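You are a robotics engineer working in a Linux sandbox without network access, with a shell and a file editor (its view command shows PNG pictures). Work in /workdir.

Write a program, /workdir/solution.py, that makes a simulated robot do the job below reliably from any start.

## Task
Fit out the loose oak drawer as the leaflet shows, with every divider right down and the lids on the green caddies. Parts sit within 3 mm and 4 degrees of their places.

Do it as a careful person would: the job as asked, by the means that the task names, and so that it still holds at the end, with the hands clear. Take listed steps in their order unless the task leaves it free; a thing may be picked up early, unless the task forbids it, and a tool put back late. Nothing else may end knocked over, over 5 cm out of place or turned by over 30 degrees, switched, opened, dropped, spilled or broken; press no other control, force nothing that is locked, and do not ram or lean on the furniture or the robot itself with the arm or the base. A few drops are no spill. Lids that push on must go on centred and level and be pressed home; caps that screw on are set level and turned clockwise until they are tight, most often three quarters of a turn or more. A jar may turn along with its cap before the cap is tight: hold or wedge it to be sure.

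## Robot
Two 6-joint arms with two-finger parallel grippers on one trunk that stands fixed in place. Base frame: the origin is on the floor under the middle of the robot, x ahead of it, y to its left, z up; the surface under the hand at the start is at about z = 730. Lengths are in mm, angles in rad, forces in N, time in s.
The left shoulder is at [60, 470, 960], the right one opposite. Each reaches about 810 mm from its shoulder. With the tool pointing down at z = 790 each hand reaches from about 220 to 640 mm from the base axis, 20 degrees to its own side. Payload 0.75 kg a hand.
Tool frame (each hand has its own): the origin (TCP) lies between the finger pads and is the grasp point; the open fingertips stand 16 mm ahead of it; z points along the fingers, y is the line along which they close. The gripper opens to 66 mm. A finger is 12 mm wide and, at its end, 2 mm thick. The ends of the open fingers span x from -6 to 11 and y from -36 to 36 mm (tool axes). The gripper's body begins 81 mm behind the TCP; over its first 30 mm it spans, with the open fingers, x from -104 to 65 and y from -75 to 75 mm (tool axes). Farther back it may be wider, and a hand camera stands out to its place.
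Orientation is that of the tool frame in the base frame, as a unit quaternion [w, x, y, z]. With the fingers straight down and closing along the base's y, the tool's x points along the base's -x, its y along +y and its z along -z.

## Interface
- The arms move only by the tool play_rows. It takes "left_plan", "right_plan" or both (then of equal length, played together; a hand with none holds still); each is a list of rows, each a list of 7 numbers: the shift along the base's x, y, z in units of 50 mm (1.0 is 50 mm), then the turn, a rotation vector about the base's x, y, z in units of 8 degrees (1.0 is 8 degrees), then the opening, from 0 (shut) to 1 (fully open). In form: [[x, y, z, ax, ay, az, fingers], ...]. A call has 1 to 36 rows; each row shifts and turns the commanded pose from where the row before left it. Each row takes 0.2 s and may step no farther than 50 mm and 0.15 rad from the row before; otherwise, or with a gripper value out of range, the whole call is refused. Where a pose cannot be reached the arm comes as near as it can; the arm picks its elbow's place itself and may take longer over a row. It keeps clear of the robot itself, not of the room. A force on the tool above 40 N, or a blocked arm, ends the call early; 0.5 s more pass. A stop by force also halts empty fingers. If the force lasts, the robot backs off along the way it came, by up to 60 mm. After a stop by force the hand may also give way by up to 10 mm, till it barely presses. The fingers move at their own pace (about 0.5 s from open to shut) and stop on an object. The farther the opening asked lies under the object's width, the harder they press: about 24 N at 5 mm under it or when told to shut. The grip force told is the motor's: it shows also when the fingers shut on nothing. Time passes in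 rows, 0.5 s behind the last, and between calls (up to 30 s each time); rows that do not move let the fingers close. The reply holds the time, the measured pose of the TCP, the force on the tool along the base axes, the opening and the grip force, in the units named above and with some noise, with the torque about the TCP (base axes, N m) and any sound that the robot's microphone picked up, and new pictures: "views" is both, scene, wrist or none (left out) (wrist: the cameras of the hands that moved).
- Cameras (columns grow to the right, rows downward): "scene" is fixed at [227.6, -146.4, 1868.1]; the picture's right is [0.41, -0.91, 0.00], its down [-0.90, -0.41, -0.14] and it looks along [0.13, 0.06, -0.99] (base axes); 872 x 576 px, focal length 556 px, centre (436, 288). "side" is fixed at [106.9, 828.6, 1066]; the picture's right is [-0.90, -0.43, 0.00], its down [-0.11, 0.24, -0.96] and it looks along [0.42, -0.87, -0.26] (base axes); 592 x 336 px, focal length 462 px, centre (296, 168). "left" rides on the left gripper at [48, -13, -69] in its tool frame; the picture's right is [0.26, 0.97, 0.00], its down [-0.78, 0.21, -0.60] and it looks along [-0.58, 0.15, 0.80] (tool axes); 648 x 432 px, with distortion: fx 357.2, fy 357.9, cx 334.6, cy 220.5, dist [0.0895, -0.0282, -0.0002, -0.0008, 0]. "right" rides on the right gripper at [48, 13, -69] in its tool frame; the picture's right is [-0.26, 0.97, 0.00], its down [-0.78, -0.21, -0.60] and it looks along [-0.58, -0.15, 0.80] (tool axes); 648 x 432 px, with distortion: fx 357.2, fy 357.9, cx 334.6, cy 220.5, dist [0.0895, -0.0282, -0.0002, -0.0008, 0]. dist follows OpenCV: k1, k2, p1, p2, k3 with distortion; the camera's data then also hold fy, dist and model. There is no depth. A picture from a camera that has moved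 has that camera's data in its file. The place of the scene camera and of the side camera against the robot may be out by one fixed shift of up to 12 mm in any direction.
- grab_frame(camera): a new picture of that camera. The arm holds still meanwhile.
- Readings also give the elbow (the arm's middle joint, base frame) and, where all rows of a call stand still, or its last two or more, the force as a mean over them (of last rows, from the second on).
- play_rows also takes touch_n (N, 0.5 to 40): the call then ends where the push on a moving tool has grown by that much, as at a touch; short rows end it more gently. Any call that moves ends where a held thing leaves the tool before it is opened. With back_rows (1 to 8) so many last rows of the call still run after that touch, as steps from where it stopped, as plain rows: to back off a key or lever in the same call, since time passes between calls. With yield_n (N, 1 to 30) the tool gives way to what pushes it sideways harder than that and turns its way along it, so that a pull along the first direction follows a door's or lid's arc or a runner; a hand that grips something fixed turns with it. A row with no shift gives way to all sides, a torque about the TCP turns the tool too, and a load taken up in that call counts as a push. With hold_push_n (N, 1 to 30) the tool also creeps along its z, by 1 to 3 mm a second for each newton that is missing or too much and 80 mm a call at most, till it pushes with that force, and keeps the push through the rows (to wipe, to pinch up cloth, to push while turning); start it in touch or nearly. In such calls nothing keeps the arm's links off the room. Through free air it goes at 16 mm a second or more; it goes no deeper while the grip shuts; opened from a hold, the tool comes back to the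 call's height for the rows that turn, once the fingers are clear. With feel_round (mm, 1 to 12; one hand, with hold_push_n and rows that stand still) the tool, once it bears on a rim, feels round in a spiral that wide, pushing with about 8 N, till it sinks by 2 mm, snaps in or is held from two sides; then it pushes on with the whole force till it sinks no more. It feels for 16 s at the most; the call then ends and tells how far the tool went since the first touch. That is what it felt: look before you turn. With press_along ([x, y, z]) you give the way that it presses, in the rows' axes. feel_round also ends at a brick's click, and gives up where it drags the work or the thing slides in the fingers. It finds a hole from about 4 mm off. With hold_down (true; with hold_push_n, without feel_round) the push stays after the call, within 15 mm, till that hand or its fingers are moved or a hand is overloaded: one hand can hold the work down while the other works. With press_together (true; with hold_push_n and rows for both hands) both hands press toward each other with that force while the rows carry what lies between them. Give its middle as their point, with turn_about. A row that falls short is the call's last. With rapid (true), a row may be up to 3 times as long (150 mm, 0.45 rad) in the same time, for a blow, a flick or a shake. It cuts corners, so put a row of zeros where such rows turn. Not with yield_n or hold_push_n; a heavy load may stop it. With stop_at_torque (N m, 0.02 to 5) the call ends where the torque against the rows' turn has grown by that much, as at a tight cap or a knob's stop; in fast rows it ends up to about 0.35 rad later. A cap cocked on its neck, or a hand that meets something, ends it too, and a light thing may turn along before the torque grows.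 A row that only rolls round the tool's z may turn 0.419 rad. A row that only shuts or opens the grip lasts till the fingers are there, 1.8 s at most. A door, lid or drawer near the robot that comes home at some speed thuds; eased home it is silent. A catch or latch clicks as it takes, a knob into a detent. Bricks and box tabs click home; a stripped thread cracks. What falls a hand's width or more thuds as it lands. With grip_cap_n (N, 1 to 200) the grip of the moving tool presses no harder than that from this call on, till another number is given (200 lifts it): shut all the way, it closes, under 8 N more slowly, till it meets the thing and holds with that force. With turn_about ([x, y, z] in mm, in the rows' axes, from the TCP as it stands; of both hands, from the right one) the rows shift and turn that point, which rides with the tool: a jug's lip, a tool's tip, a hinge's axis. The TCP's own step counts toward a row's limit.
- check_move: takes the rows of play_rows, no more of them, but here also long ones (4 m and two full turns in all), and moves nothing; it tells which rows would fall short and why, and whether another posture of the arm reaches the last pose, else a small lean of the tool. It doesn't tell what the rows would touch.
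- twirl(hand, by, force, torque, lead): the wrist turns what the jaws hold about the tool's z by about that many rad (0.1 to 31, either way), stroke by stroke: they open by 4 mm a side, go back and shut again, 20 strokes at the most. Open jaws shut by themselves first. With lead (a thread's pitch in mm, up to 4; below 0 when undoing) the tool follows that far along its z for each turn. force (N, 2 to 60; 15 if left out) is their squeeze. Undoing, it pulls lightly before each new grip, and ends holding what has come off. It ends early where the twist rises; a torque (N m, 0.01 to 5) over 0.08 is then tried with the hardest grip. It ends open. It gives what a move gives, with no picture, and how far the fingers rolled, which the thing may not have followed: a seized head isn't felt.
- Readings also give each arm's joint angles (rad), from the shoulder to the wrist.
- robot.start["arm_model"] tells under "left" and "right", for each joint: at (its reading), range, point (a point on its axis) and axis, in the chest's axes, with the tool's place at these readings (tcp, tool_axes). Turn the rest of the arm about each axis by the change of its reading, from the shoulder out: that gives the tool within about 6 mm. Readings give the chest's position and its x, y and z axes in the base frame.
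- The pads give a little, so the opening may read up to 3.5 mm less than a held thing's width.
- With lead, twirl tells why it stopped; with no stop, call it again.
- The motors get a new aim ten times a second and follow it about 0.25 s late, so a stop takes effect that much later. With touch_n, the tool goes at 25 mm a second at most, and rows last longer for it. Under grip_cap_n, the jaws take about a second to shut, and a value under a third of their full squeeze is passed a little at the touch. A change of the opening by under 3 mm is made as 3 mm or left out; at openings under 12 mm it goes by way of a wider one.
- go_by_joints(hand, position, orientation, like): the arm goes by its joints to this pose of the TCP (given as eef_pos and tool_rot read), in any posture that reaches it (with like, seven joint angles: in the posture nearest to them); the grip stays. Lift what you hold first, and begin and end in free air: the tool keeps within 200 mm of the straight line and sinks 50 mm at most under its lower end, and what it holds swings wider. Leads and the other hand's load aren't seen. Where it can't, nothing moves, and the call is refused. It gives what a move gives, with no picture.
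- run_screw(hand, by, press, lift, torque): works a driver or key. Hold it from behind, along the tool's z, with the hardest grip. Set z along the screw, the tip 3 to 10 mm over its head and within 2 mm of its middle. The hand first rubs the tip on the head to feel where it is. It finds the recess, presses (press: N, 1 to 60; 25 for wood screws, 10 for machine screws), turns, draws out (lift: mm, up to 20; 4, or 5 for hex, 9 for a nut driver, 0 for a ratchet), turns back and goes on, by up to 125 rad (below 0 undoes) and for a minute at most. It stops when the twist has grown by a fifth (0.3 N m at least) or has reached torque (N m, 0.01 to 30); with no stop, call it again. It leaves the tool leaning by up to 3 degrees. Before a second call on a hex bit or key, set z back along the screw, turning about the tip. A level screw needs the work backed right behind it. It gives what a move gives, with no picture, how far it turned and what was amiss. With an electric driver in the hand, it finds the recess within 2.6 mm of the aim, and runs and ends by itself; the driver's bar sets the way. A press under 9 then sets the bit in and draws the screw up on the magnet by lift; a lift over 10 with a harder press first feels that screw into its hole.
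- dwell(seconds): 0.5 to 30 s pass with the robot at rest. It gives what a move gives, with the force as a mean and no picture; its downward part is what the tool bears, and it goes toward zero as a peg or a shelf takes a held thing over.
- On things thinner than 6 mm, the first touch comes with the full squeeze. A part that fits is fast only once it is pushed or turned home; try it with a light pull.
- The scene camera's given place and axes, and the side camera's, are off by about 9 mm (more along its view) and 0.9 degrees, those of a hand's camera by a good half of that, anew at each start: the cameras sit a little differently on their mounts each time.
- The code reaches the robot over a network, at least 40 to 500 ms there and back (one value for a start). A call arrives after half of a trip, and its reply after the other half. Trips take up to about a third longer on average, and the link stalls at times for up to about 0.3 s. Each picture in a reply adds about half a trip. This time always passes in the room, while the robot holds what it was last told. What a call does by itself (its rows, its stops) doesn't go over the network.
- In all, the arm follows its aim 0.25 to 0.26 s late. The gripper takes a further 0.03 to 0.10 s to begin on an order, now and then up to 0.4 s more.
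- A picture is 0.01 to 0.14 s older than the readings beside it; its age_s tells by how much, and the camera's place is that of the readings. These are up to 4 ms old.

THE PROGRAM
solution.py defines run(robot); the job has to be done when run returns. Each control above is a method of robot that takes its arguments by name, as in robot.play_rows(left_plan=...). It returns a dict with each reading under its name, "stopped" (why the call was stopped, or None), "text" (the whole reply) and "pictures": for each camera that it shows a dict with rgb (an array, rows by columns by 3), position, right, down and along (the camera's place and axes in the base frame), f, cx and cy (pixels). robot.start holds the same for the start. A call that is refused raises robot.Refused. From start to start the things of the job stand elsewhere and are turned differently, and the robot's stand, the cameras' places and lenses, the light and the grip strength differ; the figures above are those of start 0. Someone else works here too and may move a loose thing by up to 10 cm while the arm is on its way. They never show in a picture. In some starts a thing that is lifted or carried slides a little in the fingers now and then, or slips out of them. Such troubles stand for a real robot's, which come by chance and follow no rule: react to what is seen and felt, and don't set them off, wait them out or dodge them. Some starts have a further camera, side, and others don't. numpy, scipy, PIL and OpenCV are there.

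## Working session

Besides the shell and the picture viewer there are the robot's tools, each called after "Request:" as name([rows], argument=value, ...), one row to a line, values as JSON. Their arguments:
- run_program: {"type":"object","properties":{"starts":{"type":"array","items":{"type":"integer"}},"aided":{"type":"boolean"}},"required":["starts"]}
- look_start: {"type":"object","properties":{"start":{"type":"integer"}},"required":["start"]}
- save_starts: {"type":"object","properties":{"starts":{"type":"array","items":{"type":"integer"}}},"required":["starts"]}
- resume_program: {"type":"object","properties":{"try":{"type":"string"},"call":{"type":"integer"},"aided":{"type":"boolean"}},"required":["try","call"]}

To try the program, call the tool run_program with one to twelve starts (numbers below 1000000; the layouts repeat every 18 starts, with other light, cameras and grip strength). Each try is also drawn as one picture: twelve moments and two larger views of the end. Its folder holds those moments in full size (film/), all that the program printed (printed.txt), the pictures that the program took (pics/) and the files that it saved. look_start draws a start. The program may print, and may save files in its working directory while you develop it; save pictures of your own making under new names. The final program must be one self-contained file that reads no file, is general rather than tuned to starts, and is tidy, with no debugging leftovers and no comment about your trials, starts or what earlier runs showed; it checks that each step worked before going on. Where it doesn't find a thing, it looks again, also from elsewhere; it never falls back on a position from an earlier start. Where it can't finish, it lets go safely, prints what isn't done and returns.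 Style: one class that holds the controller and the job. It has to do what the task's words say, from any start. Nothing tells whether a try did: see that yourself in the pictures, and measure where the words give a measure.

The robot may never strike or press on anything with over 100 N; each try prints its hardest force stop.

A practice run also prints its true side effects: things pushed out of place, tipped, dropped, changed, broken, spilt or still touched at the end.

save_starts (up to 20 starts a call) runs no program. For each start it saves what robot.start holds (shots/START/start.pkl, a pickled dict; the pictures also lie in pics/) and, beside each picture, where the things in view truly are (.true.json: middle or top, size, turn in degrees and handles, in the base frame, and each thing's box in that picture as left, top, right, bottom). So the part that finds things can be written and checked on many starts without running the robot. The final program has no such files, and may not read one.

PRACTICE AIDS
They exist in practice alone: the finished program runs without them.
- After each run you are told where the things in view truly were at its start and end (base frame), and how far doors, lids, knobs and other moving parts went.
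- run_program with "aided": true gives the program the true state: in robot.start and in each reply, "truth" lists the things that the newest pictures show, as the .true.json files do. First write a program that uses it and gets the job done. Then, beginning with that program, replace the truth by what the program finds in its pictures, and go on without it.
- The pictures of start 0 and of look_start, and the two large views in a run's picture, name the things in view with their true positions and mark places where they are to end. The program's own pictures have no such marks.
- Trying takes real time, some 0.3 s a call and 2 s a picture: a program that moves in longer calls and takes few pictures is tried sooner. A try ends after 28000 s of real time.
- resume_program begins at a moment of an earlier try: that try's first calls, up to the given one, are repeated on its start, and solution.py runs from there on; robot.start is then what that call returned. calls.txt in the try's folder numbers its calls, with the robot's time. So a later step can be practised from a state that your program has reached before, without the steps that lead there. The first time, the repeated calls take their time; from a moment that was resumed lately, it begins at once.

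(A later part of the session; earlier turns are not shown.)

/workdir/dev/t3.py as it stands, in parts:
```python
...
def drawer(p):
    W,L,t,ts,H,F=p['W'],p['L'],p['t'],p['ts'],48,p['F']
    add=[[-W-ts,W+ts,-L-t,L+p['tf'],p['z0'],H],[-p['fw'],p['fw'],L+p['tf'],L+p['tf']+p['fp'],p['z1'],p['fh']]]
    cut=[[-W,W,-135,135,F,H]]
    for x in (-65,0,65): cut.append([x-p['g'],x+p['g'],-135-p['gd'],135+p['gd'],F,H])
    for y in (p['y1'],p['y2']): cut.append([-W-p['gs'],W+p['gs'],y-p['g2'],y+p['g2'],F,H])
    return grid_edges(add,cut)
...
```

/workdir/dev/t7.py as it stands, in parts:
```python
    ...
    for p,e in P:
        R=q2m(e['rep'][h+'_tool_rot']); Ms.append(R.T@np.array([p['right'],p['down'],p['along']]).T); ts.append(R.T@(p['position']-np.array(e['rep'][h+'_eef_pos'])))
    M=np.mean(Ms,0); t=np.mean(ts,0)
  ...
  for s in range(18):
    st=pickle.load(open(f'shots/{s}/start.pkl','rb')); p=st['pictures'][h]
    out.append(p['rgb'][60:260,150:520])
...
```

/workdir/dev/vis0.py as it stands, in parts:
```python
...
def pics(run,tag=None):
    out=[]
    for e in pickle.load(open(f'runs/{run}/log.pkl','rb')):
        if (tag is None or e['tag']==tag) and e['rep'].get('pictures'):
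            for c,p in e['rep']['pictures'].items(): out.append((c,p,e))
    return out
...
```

View /workdir/pics/a.png

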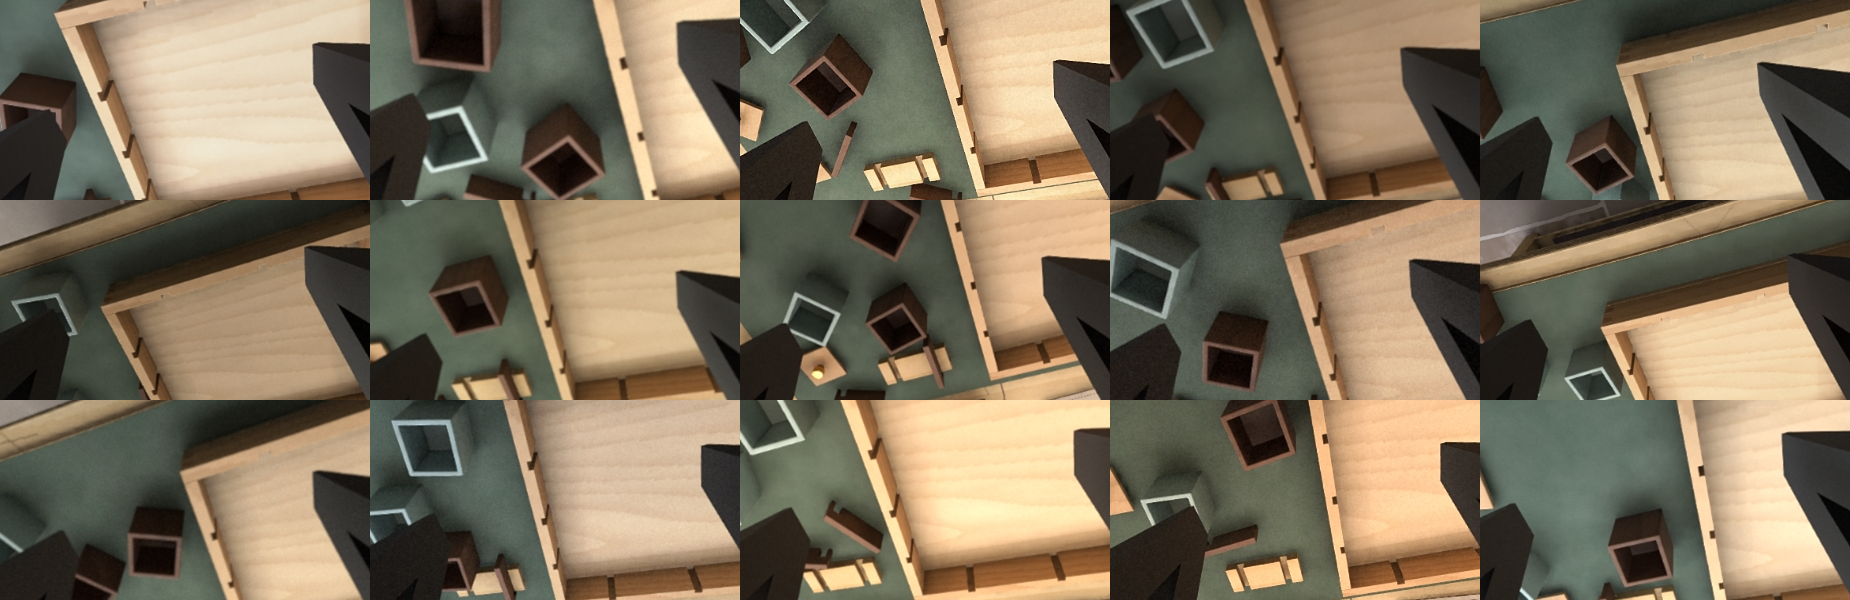

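```bash
cd /workdir; mkdir -p src; cat > src/10_geometry.py <<'EOF'
import itertools
from types import SimpleNamespace as Record

import cv2
import numpy as np
from scipy.spatial.transform import Rotation

# ---------------------------------------------------------------- poses (4 x 4 matrices, mm)

X, Y, Z = np.eye(3)


def pose(position=(0, 0, 0), axes=np.eye(3)):
    matrix = np.eye(4)
    matrix[:3, :3], matrix[:3, 3] = axes, position
    return matrix


def turn(axis, degrees):
    """The pose that turns about an axis through the origin."""
    return pose(axes=cv2.Rodrigues(np.asarray(axis, float) * np.radians(degrees))[0])


def inverse(matrix):
    return pose(-matrix[:3, 3] @ matrix[:3, :3], matrix[:3, :3].T)


def place(matrix, points):
    """Points of a frame in the frame's parent; the matrix may be a stack."""
    return points @ np.swapaxes(matrix[..., :3, :3], -1, -2) + (
        matrix[:3, 3] if matrix.ndim == 2 else matrix[..., None, :3, 3])


def moved(matrix, step):
    """The pose after a shift and a turn about its own origin, both in base axes."""
    return pose(matrix[:3, 3] + step[:3], cv2.Rodrigues(np.array(step[3:], float))[0] @ matrix[:3, :3])


def offset(matrix, origin):
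    """The step that `moved` needs to get from origin to matrix."""
    spin = Rotation.from_matrix(matrix[:3, :3] @ origin[:3, :3].T).as_rotvec()
    return np.r_[matrix[:3, 3] - origin[:3, 3], spin]


def unit(vectors):
    return vectors / np.maximum(np.linalg.norm(vectors, axis=-1, keepdims=True), 1e-9)


def spread(mm, degrees):
    """Standard deviations of a pose: three shifts and three turns."""
    return np.r_[np.broadcast_to(mm, 3), np.radians(np.broadcast_to(degrees, 3))].astype(float)

EOF
cat > src/20_shapes.py <<'EOF'

# ---------------------------------------------------------------- the things, as unions of boxes

OAK, PLY, WALNUT, PAINT, FELT, BRASS, UNKNOWN = range(7)
TOP_COLOUR = np.array([[215, 172, 132], [222, 195, 155], [118, 82, 74], [160, 190, 190],
                       [78, 98, 88], [215, 175, 70], [128, 128, 128]], float)
SIDE_COLOUR = np.array([[150, 108, 70], [150, 120, 80], [62, 40, 35], [92, 114, 108],
                        [120, 105, 75], [170, 120, 35], [128, 128, 128]], float)

BOARD_TOP = 739.0        # height of the kit board, the plane that all measuring refers to
BOARD_THICK = 9.0
FLOOR, RIM = 12.0, 52.0  # the drawer's floor and the top of its walls, over its underside
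LANES = (-65.0, 0.0, 65.0)
SHORT_ROW, LONG_ROW, CELL_ROW = 30.0, -74.0, -106.5
GROOVE = 4.6             # half the width of grooves and notches


def carve(boxes, cut):
    """What is left of boxes (rows of low and high corner) outside the cut."""
    left = []
    for box in boxes:
        if (np.minimum(box[1], cut[1]) <= np.maximum(box[0], cut[0])).any():
            left.append(box)
            continue
        box = box.copy()
        for axis in (2, 0, 1):
            for side, sticks_out in enumerate((box[0, axis] < cut[0, axis], box[1, axis] > cut[1, axis])):
                if sticks_out:
                    piece = box.copy()
                    piece[1 - side, axis] = box[side, axis] = cut[side, axis]
                    left.append(piece)
    return left


def creases(boxes):
    """The straight edges of a union of boxes, as pairs of end points."""
    ticks = [np.unique(boxes[:, :, axis]) for axis in range(3)]
    full = np.zeros([len(t) + 1 for t in ticks], int)
    for box in boxes:
        full[tuple(slice(*np.searchsorted(ticks[a], box[:, a]) + 1) for a in range(3))] = 1
    edges = []
    for a, b, c in ((0, 1, 2), (1, 2, 0), (2, 0, 1)):
        cells = full.transpose(a, b, c)
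        code = cells[:, :-1, :-1] + 2 * cells[:, 1:, :-1] + 4 * cells[:, :-1, 1:] + 8 * cells[:, 1:, 1:]
        code[np.isin(code, (3, 5, 10, 12, 15))] = 0
        for j, k in zip(*np.nonzero(code.any(0))):
            changes = np.flatnonzero(np.diff(code[:, j, k]))
            for first, last in zip(changes, changes[1:]):
                if code[first + 1, j, k]:
                    edge = np.empty((2, 3))
                    edge[:, a], edge[:, b], edge[:, c] = ticks[a][[first, last]], ticks[b][j], ticks[c][k]
                    edges.append(edge)
    return np.array(edges)


def make_shape(kind, solids, cuts=(), rounded=()):
    """Solids are (material, x0, x1, y0, y1, z0, z1); the rounded ones show no straight edges."""
    def corners(limits):
        return np.array(limits, float).reshape(3, 2).T

    boxes, materials = [], []
    for material, *limits in solids:
        pieces = [corners(limits)]
        for cut in cuts:
            pieces = carve(pieces, corners(cut))
        boxes += pieces
        materials += [material] * len(pieces)
    edges = creases(np.array(boxes))
    boxes = np.array(boxes + [corners(limits) for _, *limits in rounded])
    materials = np.array(materials + [solid[0] for solid in rounded])
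    return Record(kind=kind, boxes=boxes, materials=materials, edges=edges,
                  bounds=np.array([boxes[:, 0].min(0), boxes[:, 1].max(0)]))


def divider_shape(kind, material, length, notches, z0, z1):
    return make_shape(kind, [(material, -length / 2, length / 2, -4, 4, -16, 16)],
                      [(x - GROOVE, x + GROOVE, -4, 4, z0, z1) for x in notches])


def caddy_shape(kind, material):
    return make_shape(kind, [(material, -27, 27, -27, 27, -29, 29)], [(-22, 22, -22, 22, -24, 29)])


SHAPES = {shape.kind: shape for shape in (
    make_shape("drawer",
               [(PLY, -126, 126, -135, 135, 0, FLOOR), (OAK, -138, 138, -147, -135, 0, RIM),
                (OAK, -138, 138, 135, 147, 0, RIM), (OAK, -138, -126, -135, 135, 0, RIM),
                (OAK, 126, 138, -135, 135, 0, RIM), (PAINT, -147, 147, 147, 165, 0, 100)],
               [(x - GROOVE, x + GROOVE, -140, 140, FLOOR, RIM) for x in LANES]
               + [(-131, 131, y - GROOVE, y + GROOVE, FLOOR, RIM) for y in (SHORT_ROW, LONG_ROW)],
               [(BRASS, -14, 14, 165, 194, 44, 72)]),
    make_shape("board",
               [(FELT, -190, 190, -460, 460, -BOARD_THICK, 0), (PLY, -124, -102, 235, 440, 0, 14),
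                (PLY, 87, 109, 235, 440, 0, 14), (PLY, 85, 125, -305, -205, 0, 14)],
               [(-130, 130, y - GROOVE, y + GROOVE, 4, 14) for y in (-285, -225, 255, 310, 365, 420)]),
    divider_shape("lane divider", OAK, 278, (-SHORT_ROW, -LONG_ROW), 0, 16),
    divider_shape("one-slot divider", OAK, 278, (-LONG_ROW,), 0, 16),
    divider_shape("long divider", WALNUT, 260, LANES, -16, 0),
    divider_shape("short divider", WALNUT, 75, (27.5,), -16, 0),
    caddy_shape("green caddy", PAINT),
    caddy_shape("walnut caddy", WALNUT),
    make_shape("lid", [(OAK, -27, 27, -27, 27, 0, 5), (OAK, -21, 21, -21, 21, -6, 0)], (),
               [(BRASS, -7.5, 7.5, -7.5, 7.5, 8, 25)]))}
TABLE = make_shape("table", [(PLY, -210, 420, -620, 640, -40, -BOARD_THICK)])


def make_thing(shape, where):
    return Record(shape=shape, kind=shape.kind, pose=where)


def cast(things, eye, directions):
    """For rays from one point: the distance to the first surface, its material and how far it faces up."""
    count = len(directions)
    reach, material, up = np.full(count, np.inf), np.full(count, UNKNOWN), np.ones(count)
    for thing in things:
        start = place(inverse(thing.pose), eye)
        slopes = 1 / (directions @ thing.pose[:3, :3] + 1e-12)
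        planes = (thing.shape.bounds - start)[:, None] * slopes
        near = np.flatnonzero((planes.min(0).max(1) < np.minimum(planes.max(0).min(1), reach))
                              & (planes.max(0).min(1) > 0))
        planes = (thing.shape.boxes - start).transpose(1, 0, 2)[:, None] * slopes[near, None]
        entries = np.minimum(*planes)
        enter, leave = entries.max(2), np.maximum(*planes).min(2)
        enter[(enter >= leave) | (enter < 0)] = np.inf
        box = enter.argmin(1)
        hit = np.flatnonzero(enter.min(1) < reach[near])
        rays, box = near[hit], box[hit]
        face = entries[hit, box].argmax(1)
        reach[rays], material[rays] = enter[hit, box], thing.shape.materials[box]
        up[rays] = -np.sign(slopes[rays, face]) * thing.pose[2, face]
    return reach, material, up


def shade(material, up):
    """The usual colour of a surface."""
    lit = np.clip((up - 0.2) / 0.6, 0, 1)[..., None]
    return lit * TOP_COLOUR[material] + (1 - lit) * SIDE_COLOUR[material]

EOF
cat > src/30_vision.py <<'EOF'

# ---------------------------------------------------------------- pictures

def make_view(picture):
    """A picture with its camera; `free` marks the pixels that the robot itself does not cover."""
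    left, _, right = np.linalg.svd(np.array([picture["right"], picture["down"], picture["along"]]).T)
    rgb = np.asarray(picture["rgb"])
    return Record(pose=pose(picture["position"], left @ right), rgb=rgb,
                  image=cv2.GaussianBlur(rgb.astype(np.float32), (0, 0), 0.6),
                  focal=np.array([picture["f"], picture.get("fy", picture["f"])]),
                  centre=np.array([picture["cx"], picture["cy"]]) - 0.5,
                  dist=np.array(picture.get("dist", np.zeros(5)), float),
                  free=np.ones(rgb.shape[:2], bool), gain=np.ones(3))


def project(view, points, camera=None):
    """Pixels of points; what lies behind the camera or far beside it lands outside the picture."""
    camera = view.pose if camera is None else camera
    local = (points - camera[..., None, :3, 3]) @ camera[..., :3, :3]
    flat = np.clip(local[..., :2] / np.maximum(local[..., 2:], 1e-3), -30, 30)
    square = np.minimum((flat * flat).sum(-1, keepdims=True), 2.0)
    return flat * (1 + view.dist[0] * square + view.dist[1] * square ** 2) * view.focal + view.centre


def sight_lines(view, pixels):
    """Unit directions of pixels, in base axes."""
    bent = flat = (pixels - view.centre) / view.focal
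    for _ in range(4):
        square = (flat * flat).sum(-1, keepdims=True)
        flat = bent / (1 + view.dist[0] * square + view.dist[1] * square ** 2)
    return unit(np.concatenate([flat, np.ones_like(flat[..., :1])], -1)) @ view.pose[:3, :3].T


def lookup(table, pixels, outside=0):
    """Entries of a table of the picture's size at the nearest pixels."""
    column, row = np.moveaxis(np.rint(pixels).astype(int), -1, 0)
    inside = (column >= 0) & (column < table.shape[1]) & (row >= 0) & (row < table.shape[0])
    values = table[row * inside, column * inside]
    values[~inside] = outside
    return values


def edge_samples(view, thing, world, spacing):
    """Points on the thing's edges that the view shows: places, directions, and the colour step to expect."""
    eye, edges = view.pose[:3, 3], place(thing.pose, thing.shape.edges)
    spans = edges[:, 1] - edges[:, 0]
    length = np.linalg.norm(np.cross(spans, unit(edges.mean(1) - eye)), axis=1)
    pixels = length * view.focal[0] / np.linalg.norm(edges.mean(1) - eye, axis=1)
    counts = np.minimum(np.where(pixels > 3, np.ceil(pixels / spacing), 0), 80).astype(int)
    which = np.repeat(np.arange(len(edges)), counts)
    share = (np.arange(len(which)) - np.repeat(np.cumsum(counts) - counts, counts) + 0.5) / counts[which]
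    points, along = edges[which, 0] + spans[which] * share[:, None], unit(spans[which])
    keep = lookup(view.free, project(view, points))
    points, along = points[keep], along[keep]
    distance = np.linalg.norm(points - eye, axis=1)
    keep = cast(world, eye, unit(points - eye))[0] > distance - 0.2
    points, along, distance = points[keep], along[keep], distance[keep]
    across = unit(np.cross(along, points - eye)) * (1.3 * distance / view.focal[0])[:, None]
    _, material, up = cast(world, eye, unit(np.r_[points - across, points + across] - eye))
    colours = (shade(material, up) * view.gain).reshape(2, -1, 3)
    step = (colours[1] - colours[0]) * (material.reshape(2, -1) != UNKNOWN).all(0)[:, None]
    return Record(points=place(inverse(thing.pose), points), along=along @ thing.pose[:3, :3],
                  across=across @ thing.pose[:3, :3], step=step)


def match_edges(view, thing, samples, reach):
    """Looks across each edge sample for the edge in the picture, up to `reach` pixels off."""
    points = place(thing.pose, samples.points)
    pixels = project(view, points)
    tangent = unit(project(view, place(thing.pose, samples.points + samples.along)) - pixels)
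    normal = tangent[:, ::-1] * [-1, 1]
    side = project(view, place(thing.pose, samples.points + samples.across)) - pixels
    normal *= np.sign((side * normal).sum(1))[:, None]
    stops = np.arange(-np.ceil(reach) - 1, np.ceil(reach) + 1.1, 0.5)
    line = pixels[:, None] + stops[:, None] * normal[:, None]
    profile = sum(cv2.remap(view.image, (line + shift * tangent[:, None]).astype(np.float32), None,
                            cv2.INTER_CUBIC, borderMode=cv2.BORDER_REPLICATE) for shift in (-1.5, 0, 1.5)) / 3
    slope = profile[:, 2:] - profile[:, :-2]
    contrast = np.linalg.norm(samples.step, axis=1)
    signed = contrast > 25
    response = np.where(signed[:, None], (slope * unit(samples.step)[:, None]).sum(2),
                        0.6 * np.linalg.norm(slope, axis=2))
    middle, stops = response[:, 1:-1], stops[2:-2]
    peak = (middle >= response[:, :-2]) & (middle > response[:, 2:]) & (middle > 2.5)
    peak &= lookup(view.free, line[:, 2:-2])
    score = peak * np.sqrt(np.abs(middle)) * np.exp(-(stops / (reach + 0.5)) ** 2)
    best, rows = score.argmax(1), np.arange(len(points))
    before, top, after = (response[rows, best + k] for k in range(3))
    error = stops[best] + 0.25 * (before - after) / np.minimum(before - 2 * top + after, -1e-6)
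    weight = (score.max(1) > 0) * np.minimum(top / 14, 1) * np.where(signed, 1, 0.6 if reach < 3.5 else 0.2)
    depth = (points - view.pose[:3, 3]) @ view.pose[:3, 2]
    lever = normal @ view.pose[:3, :2].T
    lever -= ((points - view.pose[:3, 3]) * lever).sum(1, keepdims=True) / depth[:, None] * view.pose[:3, 2]
    return Record(points=points, error=np.where(weight > 0, error, 9), weight=weight, contrast=contrast,
                  lever=lever * (view.focal[0] / depth)[:, None])


def fit(views, things, world, doubts, reaches, spacing=6):
    """Moves cameras and things until the things' edges lie on the edges in the pictures.

    `doubts` pairs each camera or thing that may move with the spread of its present pose. Each of
    them gets the covariance of the result; each thing gets the number of edge samples that were
    `seen` and the share of them that `agree` with the pictures."""
    slot = {id(item): slice(6 * k, 6 * k + 6) for k, (item, _) in enumerate(doubts)}
    origins = [item.pose for item, _ in doubts]
    prior = np.concatenate([doubt for _, doubt in doubts] + [[]]) ** -2.0
    for round_, reach in enumerate(reaches):
        if round_ % 2 == 0:
            pairs = [(view, thing, edge_samples(view, thing, world, spacing)) for view in views for thing in things]
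            pairs = [pair for pair in pairs if len(pair[2].points)]
        rows, errors, weights = [np.zeros((0, len(prior)))], [[]], [[]]
        for thing in things:
            thing.seen, thing.agree = 0.0, 0.0
        for view, thing, samples in pairs:
            match = match_edges(view, thing, samples, reach)
            block = np.zeros((len(match.error), len(prior)))
            for item, sign in ((thing, 1), (view, -1)):
                if id(item) in slot:
                    arm = match.points - item.pose[:3, 3]
                    block[:, slot[id(item)]] = sign * np.c_[match.lever, np.cross(arm, match.lever)]
            rows.append(block)
            errors.append(match.error)
            weights.append(match.weight)
            clear = match.contrast > 35
            thing.seen += clear.sum()
            thing.agree += (clear * (np.abs(match.error) < 1.2) * np.minimum(2 * match.weight, 1)).sum()
        rows, errors, weights = np.concatenate(rows), np.concatenate(errors), np.concatenate(weights)
        drift = np.concatenate([offset(item.pose, origin) for (item, _), origin in zip(doubts, origins)] + [[]])
        step, normal = np.zeros(len(prior)), np.diag(prior)
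        for width in (0.6, 0.4, 0.3, 0.25):
            trust = weights / (1 + ((errors - rows @ step) / (width * reach)) ** 2) ** 2 / max(1, reach / 2)
            normal = (rows.T * trust) @ rows + np.diag(prior)
            step = np.linalg.solve(normal, rows.T @ (trust * errors) - prior * drift)
        for item, _ in doubts:
            item.pose = moved(item.pose, step[slot[id(item)]])
    covariance = np.linalg.inv(normal)
    for item, _ in doubts:
        item.covariance = covariance[slot[id(item)], slot[id(item)]]
    for thing in things:
        thing.agree /= max(thing.seen, 1)

EOF
cat > dev/lib.py <<'EOF'
import glob,pickle,json,sys
for f in sorted(glob.glob('/workdir/src/*.py')): exec(compile(open(f).read(),f,'exec'))
np.set_printoptions(linewidth=200,suppress=True,precision=2)
def pics(run,tag=None):
    out=[]
    for e in pickle.load(open(f'runs/{run}/log.pkl','rb')):
        if (tag is None or e['tag']==tag) and e['rep'].get('pictures'):
            for c,p in e['rep']['pictures'].items(): out.append((c,p,e))
    return out
def save(im,n='pics/a.png'): cv2.imwrite(n,im[...,::-1])
def tile(ims,cols):
    h=max(i.shape[0] for i in ims);w=max(i.shape[1] for i in ims)
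    W=np.zeros((h*((len(ims)+cols-1)//cols),w*cols,3),np.uint8)
    for k,i in enumerate(ims): W[k//cols*h:k//cols*h+i.shape[0],k%cols*w:k%cols*w+i.shape[1]]=i
    return W
def draw(view,things,world,scale=1.5,label=''):
    im=view.rgb.copy(); im[~view.free]=im[~view.free]//2+[40,0,40]
    im=cv2.resize(im,None,fx=scale,fy=scale,interpolation=cv2.INTER_CUBIC)
    for t in things:
        s=edge_samples(view,t,world,4)
        for u in (project(view,place(t.pose,s.points))+.5)*scale-.5: cv2.circle(im,tuple((u*16).round().astype(int)),12,(0,0,255),-1,cv2.LINE_AA,4)
    cv2.putText(im,label,(4,14),0,.5,(255,255,0))
    return im
NAMES={'lane divider':'lane divider','one-slot divider':'one-slot divider','long walnut divider':'long divider','short walnut divider':'short divider','painted caddy':'green caddy','walnut caddy':'walnut caddy','caddy lid':'lid','loose oak drawer':'drawer','drawer kit board':'board'}
def from_truth(T):
    out=[]
    for x in T:
        if x['name'] not in NAMES: continue
        k=NAMES[x['name']]; P=pose(x['centre'])@turn(Z,x['yaw'])
        if k=='drawer': P=P@turn(Z,180)@pose([0,-23.5,-50])
        if k=='board': P=P@turn(Z,90)@pose([0,0,-2])
        if k=='lid': P=P@pose([0,0,-9.5])
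        t=make_thing(SHAPES[k],P); t.tilt=x['tilt']; out.append(t)
    return out
def truth(s): return from_truth(json.load(open(f'shots/{s}/pics/000_scene.true.json'))['things'])
EOF
cat > dev/t8.py <<'EOF'
exec(open('dev/lib.py').read())
import time
W=truth(14); board=[t for t in W if t.kind=='board'][0]; drawer=[t for t in W if t.kind=='drawer'][0]
parts=[t for t in W if t not in (board,drawer)] if 0 else W[:12]
world=W+[make_thing(TABLE,board.pose)]
v=make_view(pics('003_start14','scene')[0][1])
t=time.time()
fit([v],[board,drawer],world,[(v,spread(10,1))],(20,20,12,8,6,4,3,2))
fit([v],W,world,[(v,spread(10,1))]+[(p,spread([1,1,.3],[.2,.2,1])) for p in parts],(3,3,2,2))
print(time.time()-t,[(t.kind,t.seen,round(t.agree,2)) for t in W])
save(draw(v,W,world,3)[480:1400,350:2400])
EOF
python3 dev/t8.py
```

```text
0.3709733486175537 [('lane divider', np.float64(95.0), np.float64(0.98)), ('one-slot divider', np.float64(91.0), np.float64(0.97)), ('lane divider', np.float64(97.0), np.float64(0.97)), ('long divider', np.float64(93.0), np.float64(0.94)), ('short divider', np.float64(37.0), np.float64(1.0)), ('short divider', np.float64(28.0), np.float64(0.93)), ('green caddy', np.float64(46.0), np.float64(1.0)), ('walnut caddy', np.float64(61.0), np.float64(1.0)), ('walnut caddy', np.float64(64.0), np.float64(1.0)), ('green caddy', np.float64(49.0), np.float64(0.9)), ('lid', np.float64(36.0), np.float64(0.92)), ('lid', np.float64(36.0), np.float64(0.89)), ('drawer', np.float64(472.0), np.float64(0.93)), ('board', np.float64(484.0), np.float64(0.72))]
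```

View /workdir/pics/a.png

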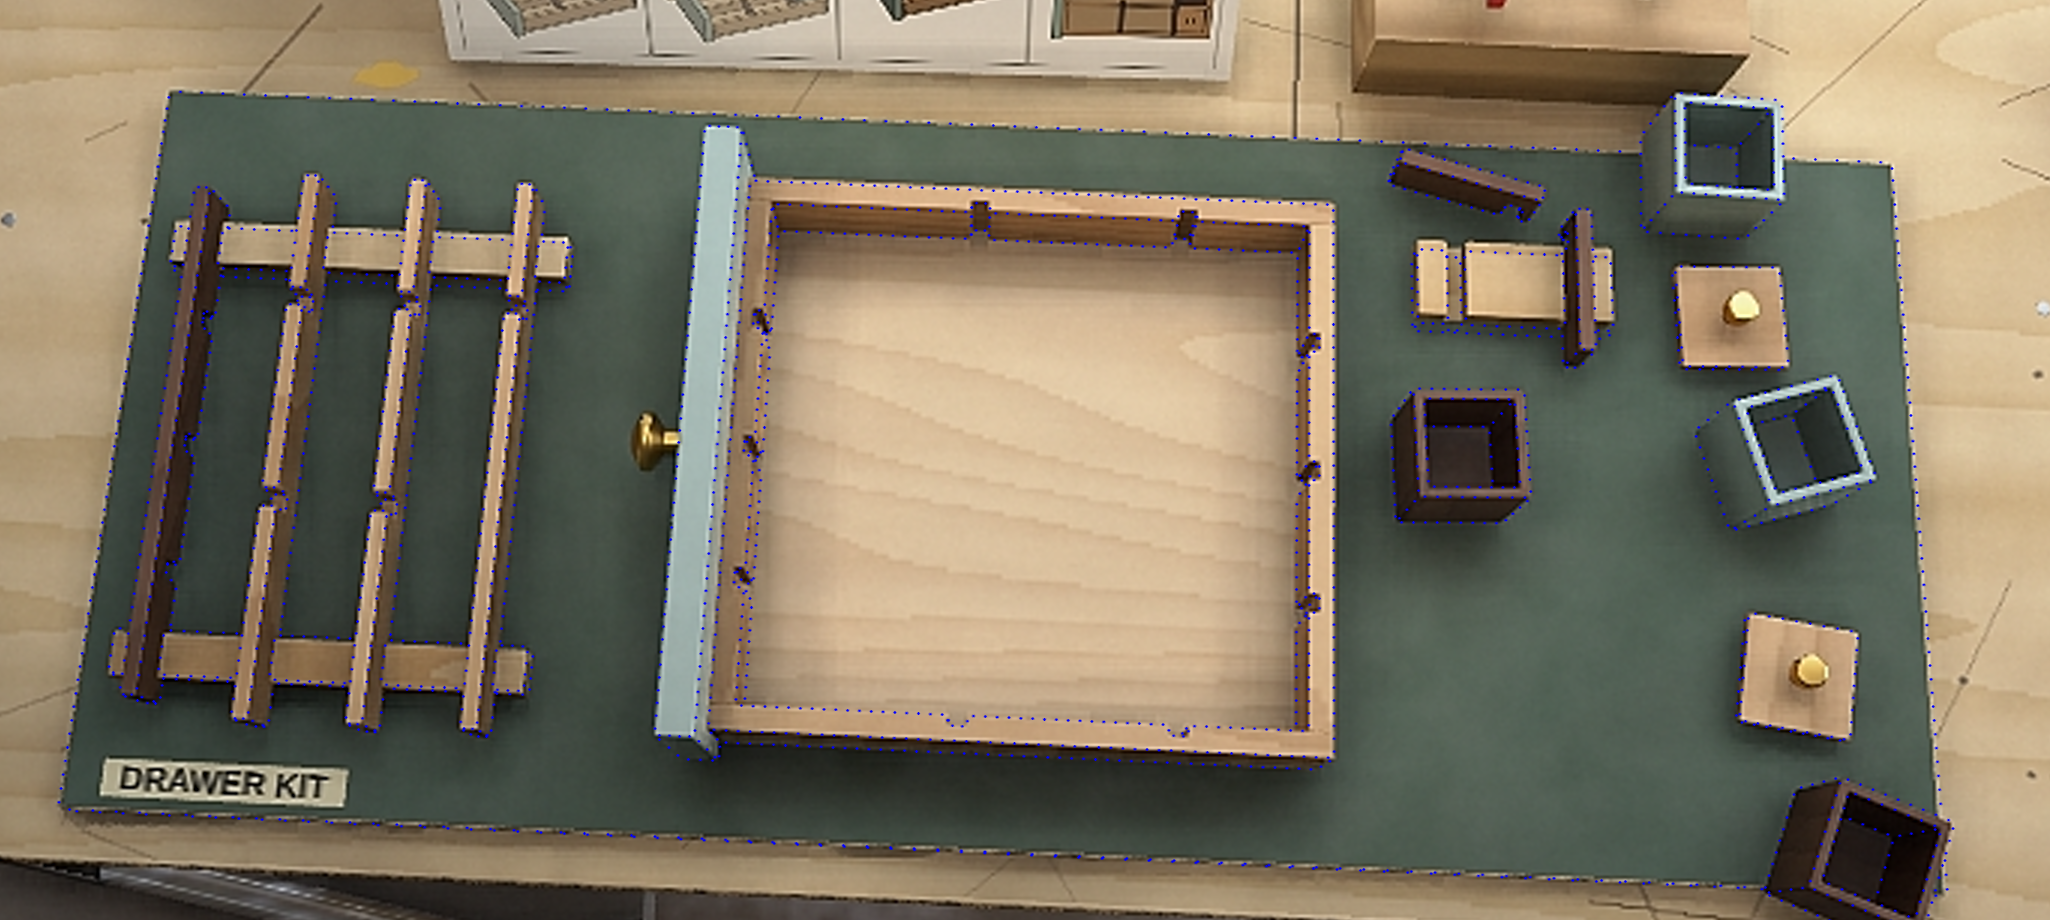

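```bash
cd /workdir; cat > src/25_arm.py <<'EOF'

# ---------------------------------------------------------------- the arm

SIDE = {"left": -1, "right": 1}
OTHER = {"left": "right", "right": "left"}
DOWN = turn(Y, 180)      # fingers straight down, closing along the base's y
FULL_OPENING = 66.0
UPPER_ARM, FOREARM, HAND = np.array([60.0, 0, 300]), 300.0, 199.7
TIP_CORNER = np.array([7.0, 1.0, 16.0])   # the fingertip's corner nearest the camera, with shut jaws


def shoulder(hand):
    return np.array([60.0, -470.0 * SIDE[hand], 960.0])


def links(hand, joints):
    """The frames of the six joints, then that of the tool."""
    angles = np.degrees(joints) * [SIDE[hand], 1, 1, SIDE[hand], 1, SIDE[hand]]
    frames = [pose(shoulder(hand))]
    for shift, axis, angle in zip((0 * Z, 0 * Z, UPPER_ARM, FOREARM * Z, 0 * Z, 0 * Z), (Z, Y, Y, Z, Y, Z), angles):
        frames.append(frames[-1] @ pose(shift) @ turn(axis, angle))
    return frames[1:] + [frames[-1] @ pose(HAND * Z)]


def jacobian(hand, joints):
    """Shift and turn of the tool for each joint's radian."""
    *frames, tool = links(hand, joints)
    axes = np.array([frame[:3, 1] if k in (1, 2, 4) else frame[:3, 2] * SIDE[hand] for k, frame in enumerate(frames)])
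    return np.c_[np.cross(axes, [tool[:3, 3] - frame[:3, 3] for frame in frames]), axes].T


def wrist(tool):
    return tool[:3, 3] - HAND * tool[:3, 2]


def stretch(hand, tool):
    """Distance from shoulder to wrist; the arm is straight at 606 mm."""
    return np.linalg.norm(wrist(tool) - shoulder(hand))


def joints_for(hand, tool):
    """Joint angles for a tool pose, with the elbow up."""
    upper, lean = np.linalg.norm(UPPER_ARM), np.arctan2(UPPER_ARM[0], UPPER_ARM[2])
    span = wrist(tool) - shoulder(hand)
    bend = np.arccos(np.clip((span @ span - upper ** 2 - FOREARM ** 2) / (2 * upper * FOREARM), -1, 1))
    swing = np.arctan2(span[1], span[0])
    lift = np.arctan2(np.hypot(*span[:2]), span[2]) - np.arctan2(FOREARM * np.sin(bend), upper + FOREARM * np.cos(bend))
    rest = (turn(Z, np.degrees(swing)) @ turn(Y, np.degrees(lift + bend)))[:3, :3].T @ tool[:3, :3]
    roll, pitch, twist = np.arctan2(rest[1, 2], rest[0, 2]), np.arccos(rest[2, 2]), np.arctan2(rest[2, 1], -rest[2, 0])
    return np.array([swing * SIDE[hand], lift - lean, bend + lean, roll * SIDE[hand], pitch, twist * SIDE[hand]])


def block(xs, ys, zs):
    return np.array(list(itertools.product(xs, ys, zs)), float)


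def finger_hulls(opening):
    """Corner points of the two fingers, in tool axes."""
    finger = np.r_[block((-3, 7), (0, 2), [16]), block((-19, 21), (3, 17), [-20]),
                   block((-25, 27), (5, 25), [-44]), block((-19, 19), (7, 25), [-70])] + Y * opening / 2
    return [finger, finger * [1, -1, 1]]


BODY_HULLS = [block((-32, 34), (-76, 76), (-70, -106)), block((30, 68), (-26, 26), (-64, -88)),
              block((-106, -25), (-24, 24), (-88, -134)), block((-36, 36), (-36, 36), (-100, -225))]


def arm_hulls(hand, tool, opening):
    """Point sets in the base frame whose convex hulls cover the arm."""
    hulls = [place(tool, hull) for hull in finger_hulls(opening) + BODY_HULLS]
    frames = links(hand, joints_for(hand, tool))
    cube = block(*[(-45, 45)] * 3)
    for near, far in ((1, 2), (2, 3)):
        hulls.append(np.r_[place(frames[near], cube), place(frames[far], cube)])
    return hulls

EOF
cat >> src/30_vision.py <<'EOF'

def cover(view, hulls, margin):
    """Takes convex bodies out of the view's free pixels."""
    mask = np.zeros(view.free.shape, np.uint8)
    for hull in hulls:
        depth = (hull - view.pose[:3, 3]) @ view.pose[:3, 2] - 6
        front, back = depth > 0, depth <= 0
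        share = (depth[front, None] / (depth[front, None] - depth[back]))[..., None]
        cuts = hull[front, None] * (1 - share) + hull[back] * share
        if front.any():
            pixels = project(view, np.r_[hull[front], cuts.reshape(-1, 3)])
            cv2.fillConvexPoly(mask, cv2.convexHull(pixels.astype(np.int32)), 1)
    view.free &= cv2.dilate(mask, np.ones((2 * margin + 1,) * 2, np.uint8)) == 0


def render(view, world, pixels):
    """The colours that the known things would give these pixels, where these are and their material."""
    directions = sight_lines(view, pixels)
    reach, material, up = cast(world, view.pose[:3, 3], directions)
    return shade(material, up), view.pose[:3, 3] + directions * np.minimum(reach, 5e3)[:, None], material


def pixel_grid(view, pitch):
    pixels = np.stack(np.meshgrid(*[np.arange(pitch // 2, n, pitch) for n in view.free.shape[::-1]]), -1)
    return pixels.reshape(-1, 2).astype(float)


def tone(colours):
    """Two hues and a brightness, each scaled by how much it varies over one surface."""
    red, green, blue = np.moveaxis(np.log(colours + np.float32(12)), -1, 0)
    return np.stack([(red - green) / 0.08, (green - blue) / 0.09, (red + green) / 0.55], -1)


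def balance(view, world):
    """Finds the camera's gain in each colour from the known surfaces in the view."""
    pixels = pixel_grid(view, 10)
    pixels = pixels[lookup(view.free, pixels)]
    colours, _, material = render(view, world, pixels)
    seen = lookup(view.image, pixels)
    usable = (material != UNKNOWN) & (seen.max(1) < 250)
    if usable.sum() > 30:
        ratio = np.log((seen[usable] + 4) / (colours[usable] + 4))
        view.gain = np.exp(np.median(ratio[:, 1]) + np.median(ratio - ratio[:, 1:2], axis=0))


def aim(view, world, degrees):
    """Turns a badly known camera until the known surfaces have the colours that the picture shows there."""
    pixels = pixel_grid(view, 12)
    colours, points, material = render(view, world, pixels)
    expected, points = tone(colours[material != UNKNOWN]), points[material != UNKNOWN]
    picture = tone(cv2.GaussianBlur(view.image, (0, 0), 1.5))
    for width, count in ((degrees, 13), (degrees / 4, 7)):
        angles = np.radians(np.linspace(-width, width, count))
        turns = Rotation.from_rotvec(block(angles, angles, angles[::2])).as_matrix()
        cameras = np.tile(view.pose, (len(turns), 1, 1))
        cameras[:, :3, :3] = view.pose[:3, :3] @ turns
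        spots = project(view, points, cameras)
        shown = lookup(view.free, spots)[..., None]
        gap = lookup(picture, spots) - expected
        gap -= (gap * shown).sum(1, keepdims=True) / np.maximum(shown.sum(1, keepdims=True), 1)
        cost = (np.minimum((gap * gap).sum(2, keepdims=True), 9) * shown).sum((1, 2))
        view.pose = cameras[np.argmin((cost + 900) / (shown.sum((1, 2)) + 100))]


def find_mount(views, mount, opening):
    """Where a hand's camera sits on the tool, from the fingertips in pictures with different backgrounds."""
    view = Record(**{**vars(views[0]), "pose": mount})
    brightest = np.max([v.image.max(2) for v in views], axis=0)
    dark = (brightest < 0.55 * np.percentile(brightest, 80)).astype(np.uint8)
    _, labels = cv2.connectedComponents(cv2.morphologyEx(dark, cv2.MORPH_OPEN, np.ones((3, 3), np.uint8)))
    rows, targets = [], []
    for side, finger in zip((1, -1), finger_hulls(opening)):
        corner = TIP_CORNER * [1, side, 1] + Y * side * opening / 2
        inside = lookup(labels, project(view, np.linspace(finger[:4].mean(0), finger[4:8].mean(0), 30)))
        if not inside.any():
            return None
        pixels = np.argwhere(labels == np.bincount(inside[inside > 0]).argmax())[:, ::-1]
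        pixels = pixels[np.linalg.norm(pixels - project(view, corner[None]), axis=1) < 70]
        if not len(pixels):
            return None
        line = sight_lines(view, pixels[np.argmin(pixels @ [0.6 * side, 1])] - [0.5 * side, 0.5])
        rows.append(np.eye(3) - np.outer(line, line))
        targets.append(rows[-1] @ corner)
    position, misfit = np.linalg.lstsq(np.vstack(rows), np.concatenate(targets), rcond=None)[:2]
    plausible = misfit[0] < 2 and np.linalg.norm(position - mount[:3, 3]) < 18
    return pose(position, mount[:3, :3]) if plausible else None

EOF
cat >> dev/lib.py <<'EOF'
def toolread(rep,h):
    w,x,y,z=rep[h+'_tool_rot']; return pose(rep[h+'_eef_pos'],Rotation.from_quat([x,y,z,w]).as_matrix())
EOF
cat > dev/t9.py <<'EOF'
exec(open('dev/lib.py').read())
import time
ims=[]; out=[]
for run,s,tag in (('003_start14',14,'cal'),('003_start2',2,'cal'),('005_start14',14,'parts')):
  W=truth(s); board=[t for t in W if t.kind=='board'][0]; drawer=[t for t in W if t.kind=='drawer'][0]
  drawer.pose[1,3]=round((drawer.pose[1,3]+23.5)/25)*25-23.5+0.3
  world=W+[make_thing(TABLE,board.pose)]
  for h in SIDE:
    P=[(p,e) for c,p,e in pics(run,tag) if c==h]
    V=[make_view(p) for p,e in P]
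    M0=inverse(toolread(P[0][1]['rep'],h))@V[0].pose
    if tag=='cal': 
        M=find_mount(V[:4],M0,66); print(run,h,M0[:3,3],M[:3,3],find_mount(V[4:8],M0,66)[:3,3])
        globals()['M'+h+str(s)]=M
    else: M=globals()['M'+h+str(s)]
    res=[]
    for k,((p,e),v) in enumerate(zip(P,V)):
        T=toolread(e['rep'],h); v.pose=T@M
        cover(v,[place(T,f) for f in finger_hulls(66)],5)
        t=time.time(); aim(v,world,8); balance(v,world)
        fit([v],W,world,[(v,spread(10,2))],(20,14,10,8,6,4,3,2,2))
        a=sum(x.agree*x.seen for x in W)/sum(x.seen for x in W); res.append(a)
        if k==2 and len(ims)<4: ims.append(draw(v,W,world,1.4))
        out.append(dict(run=run,s=s,h=h,v=v,T=T,M=M,a=a,e=dict(cmd=e['cmd'],rep={k:x for k,x in e['rep'].items() if k!='pictures'})))
    print(np.array(res),time.time()-t,v.gain)
    if tag=='cal':
      for p,e in [(p,e) for c,p,e in pics(run,'fing') if c==h and s==2][2:3]:
        v=make_view(p); v.pose=M; cover(v,finger_hulls(8),5); ims.append(draw(v,[],[],1.4))
for o in out: o['v'].image=None
pickle.dump(out,open('dev/cal2.pkl','wb'))
save(tile(ims,2))
EOF
python3 dev/t9.py
```

```text
003_start14 left [ 48.18 -13.17 -69.03] [ 46.87 -14.77 -80.38] [ 46.87 -14.77 -80.38]
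[0.61 0.67 0.82 0.76 0.55 0.58 0.73 0.79 0.81 0.63 0.68 0.64 0.66 0.64 0.64 0.7  0.59 0.7  0.64 0.66 0.62 0.54] 0.6719639301300049 [0.97 0.95 0.97]
003_start14 right [ 48.19  12.38 -70.04] [ 39.98  14.9  -68.38] [ 39.98  14.9  -68.38]
[0.58 0.77 0.6  0.68 0.71 0.75 0.61 0.62 0.6  0.67 0.7  0.69 0.68 0.58 0.6  0.68 0.63 0.69 0.72 0.55 0.57 0.73] 0.5717263221740723 [0.97 0.93 0.93]
003_start2 left [ 48.12 -12.28 -69.35] [ 56.78 -18.82 -74.88] [ 56.78 -18.82 -74.88]
[0.77 0.53 0.58 0.63 0.74 0.58 0.73 0.62 0.77 0.8  0.87 0.74 0.65 0.61 0.7  0.58 0.67 0.64 0.64 0.59 0.76 0.63] 0.6351280212402344 [1.06 0.81 0.69]
003_start2 right [ 47.58  12.4  -70.22] [ 48.98  11.27 -72.47] [ 48.98  11.27 -72.47]
[0.55 0.74 0.64 0.82 0.75 0.8  0.68 0.67 0.7  0.69 0.72 0.69 0.64 0.67 0.68 0.76 0.61 0.75 0.75 0.63 0.72 0.7 ] 0.6530396938323975 [1.07 0.99 0.93]
[0.76 0.83 0.72 0.72 0.77 0.84 0.78 0.72 0.77 0.69 0.76 0.75 0.82 0.8  0.72 0.66] 0.6155760288238525 [0.83 0.76 0.75]
[0.45 0.63 0.54 0.6  0.63 0.67 0.61 0.7  0.83 0.65 0.76 0.57 0.65 0.47 0.64 0.48 0.71 0.66 0.71] 0.531639814376831 [1.   1.   1.01]
```

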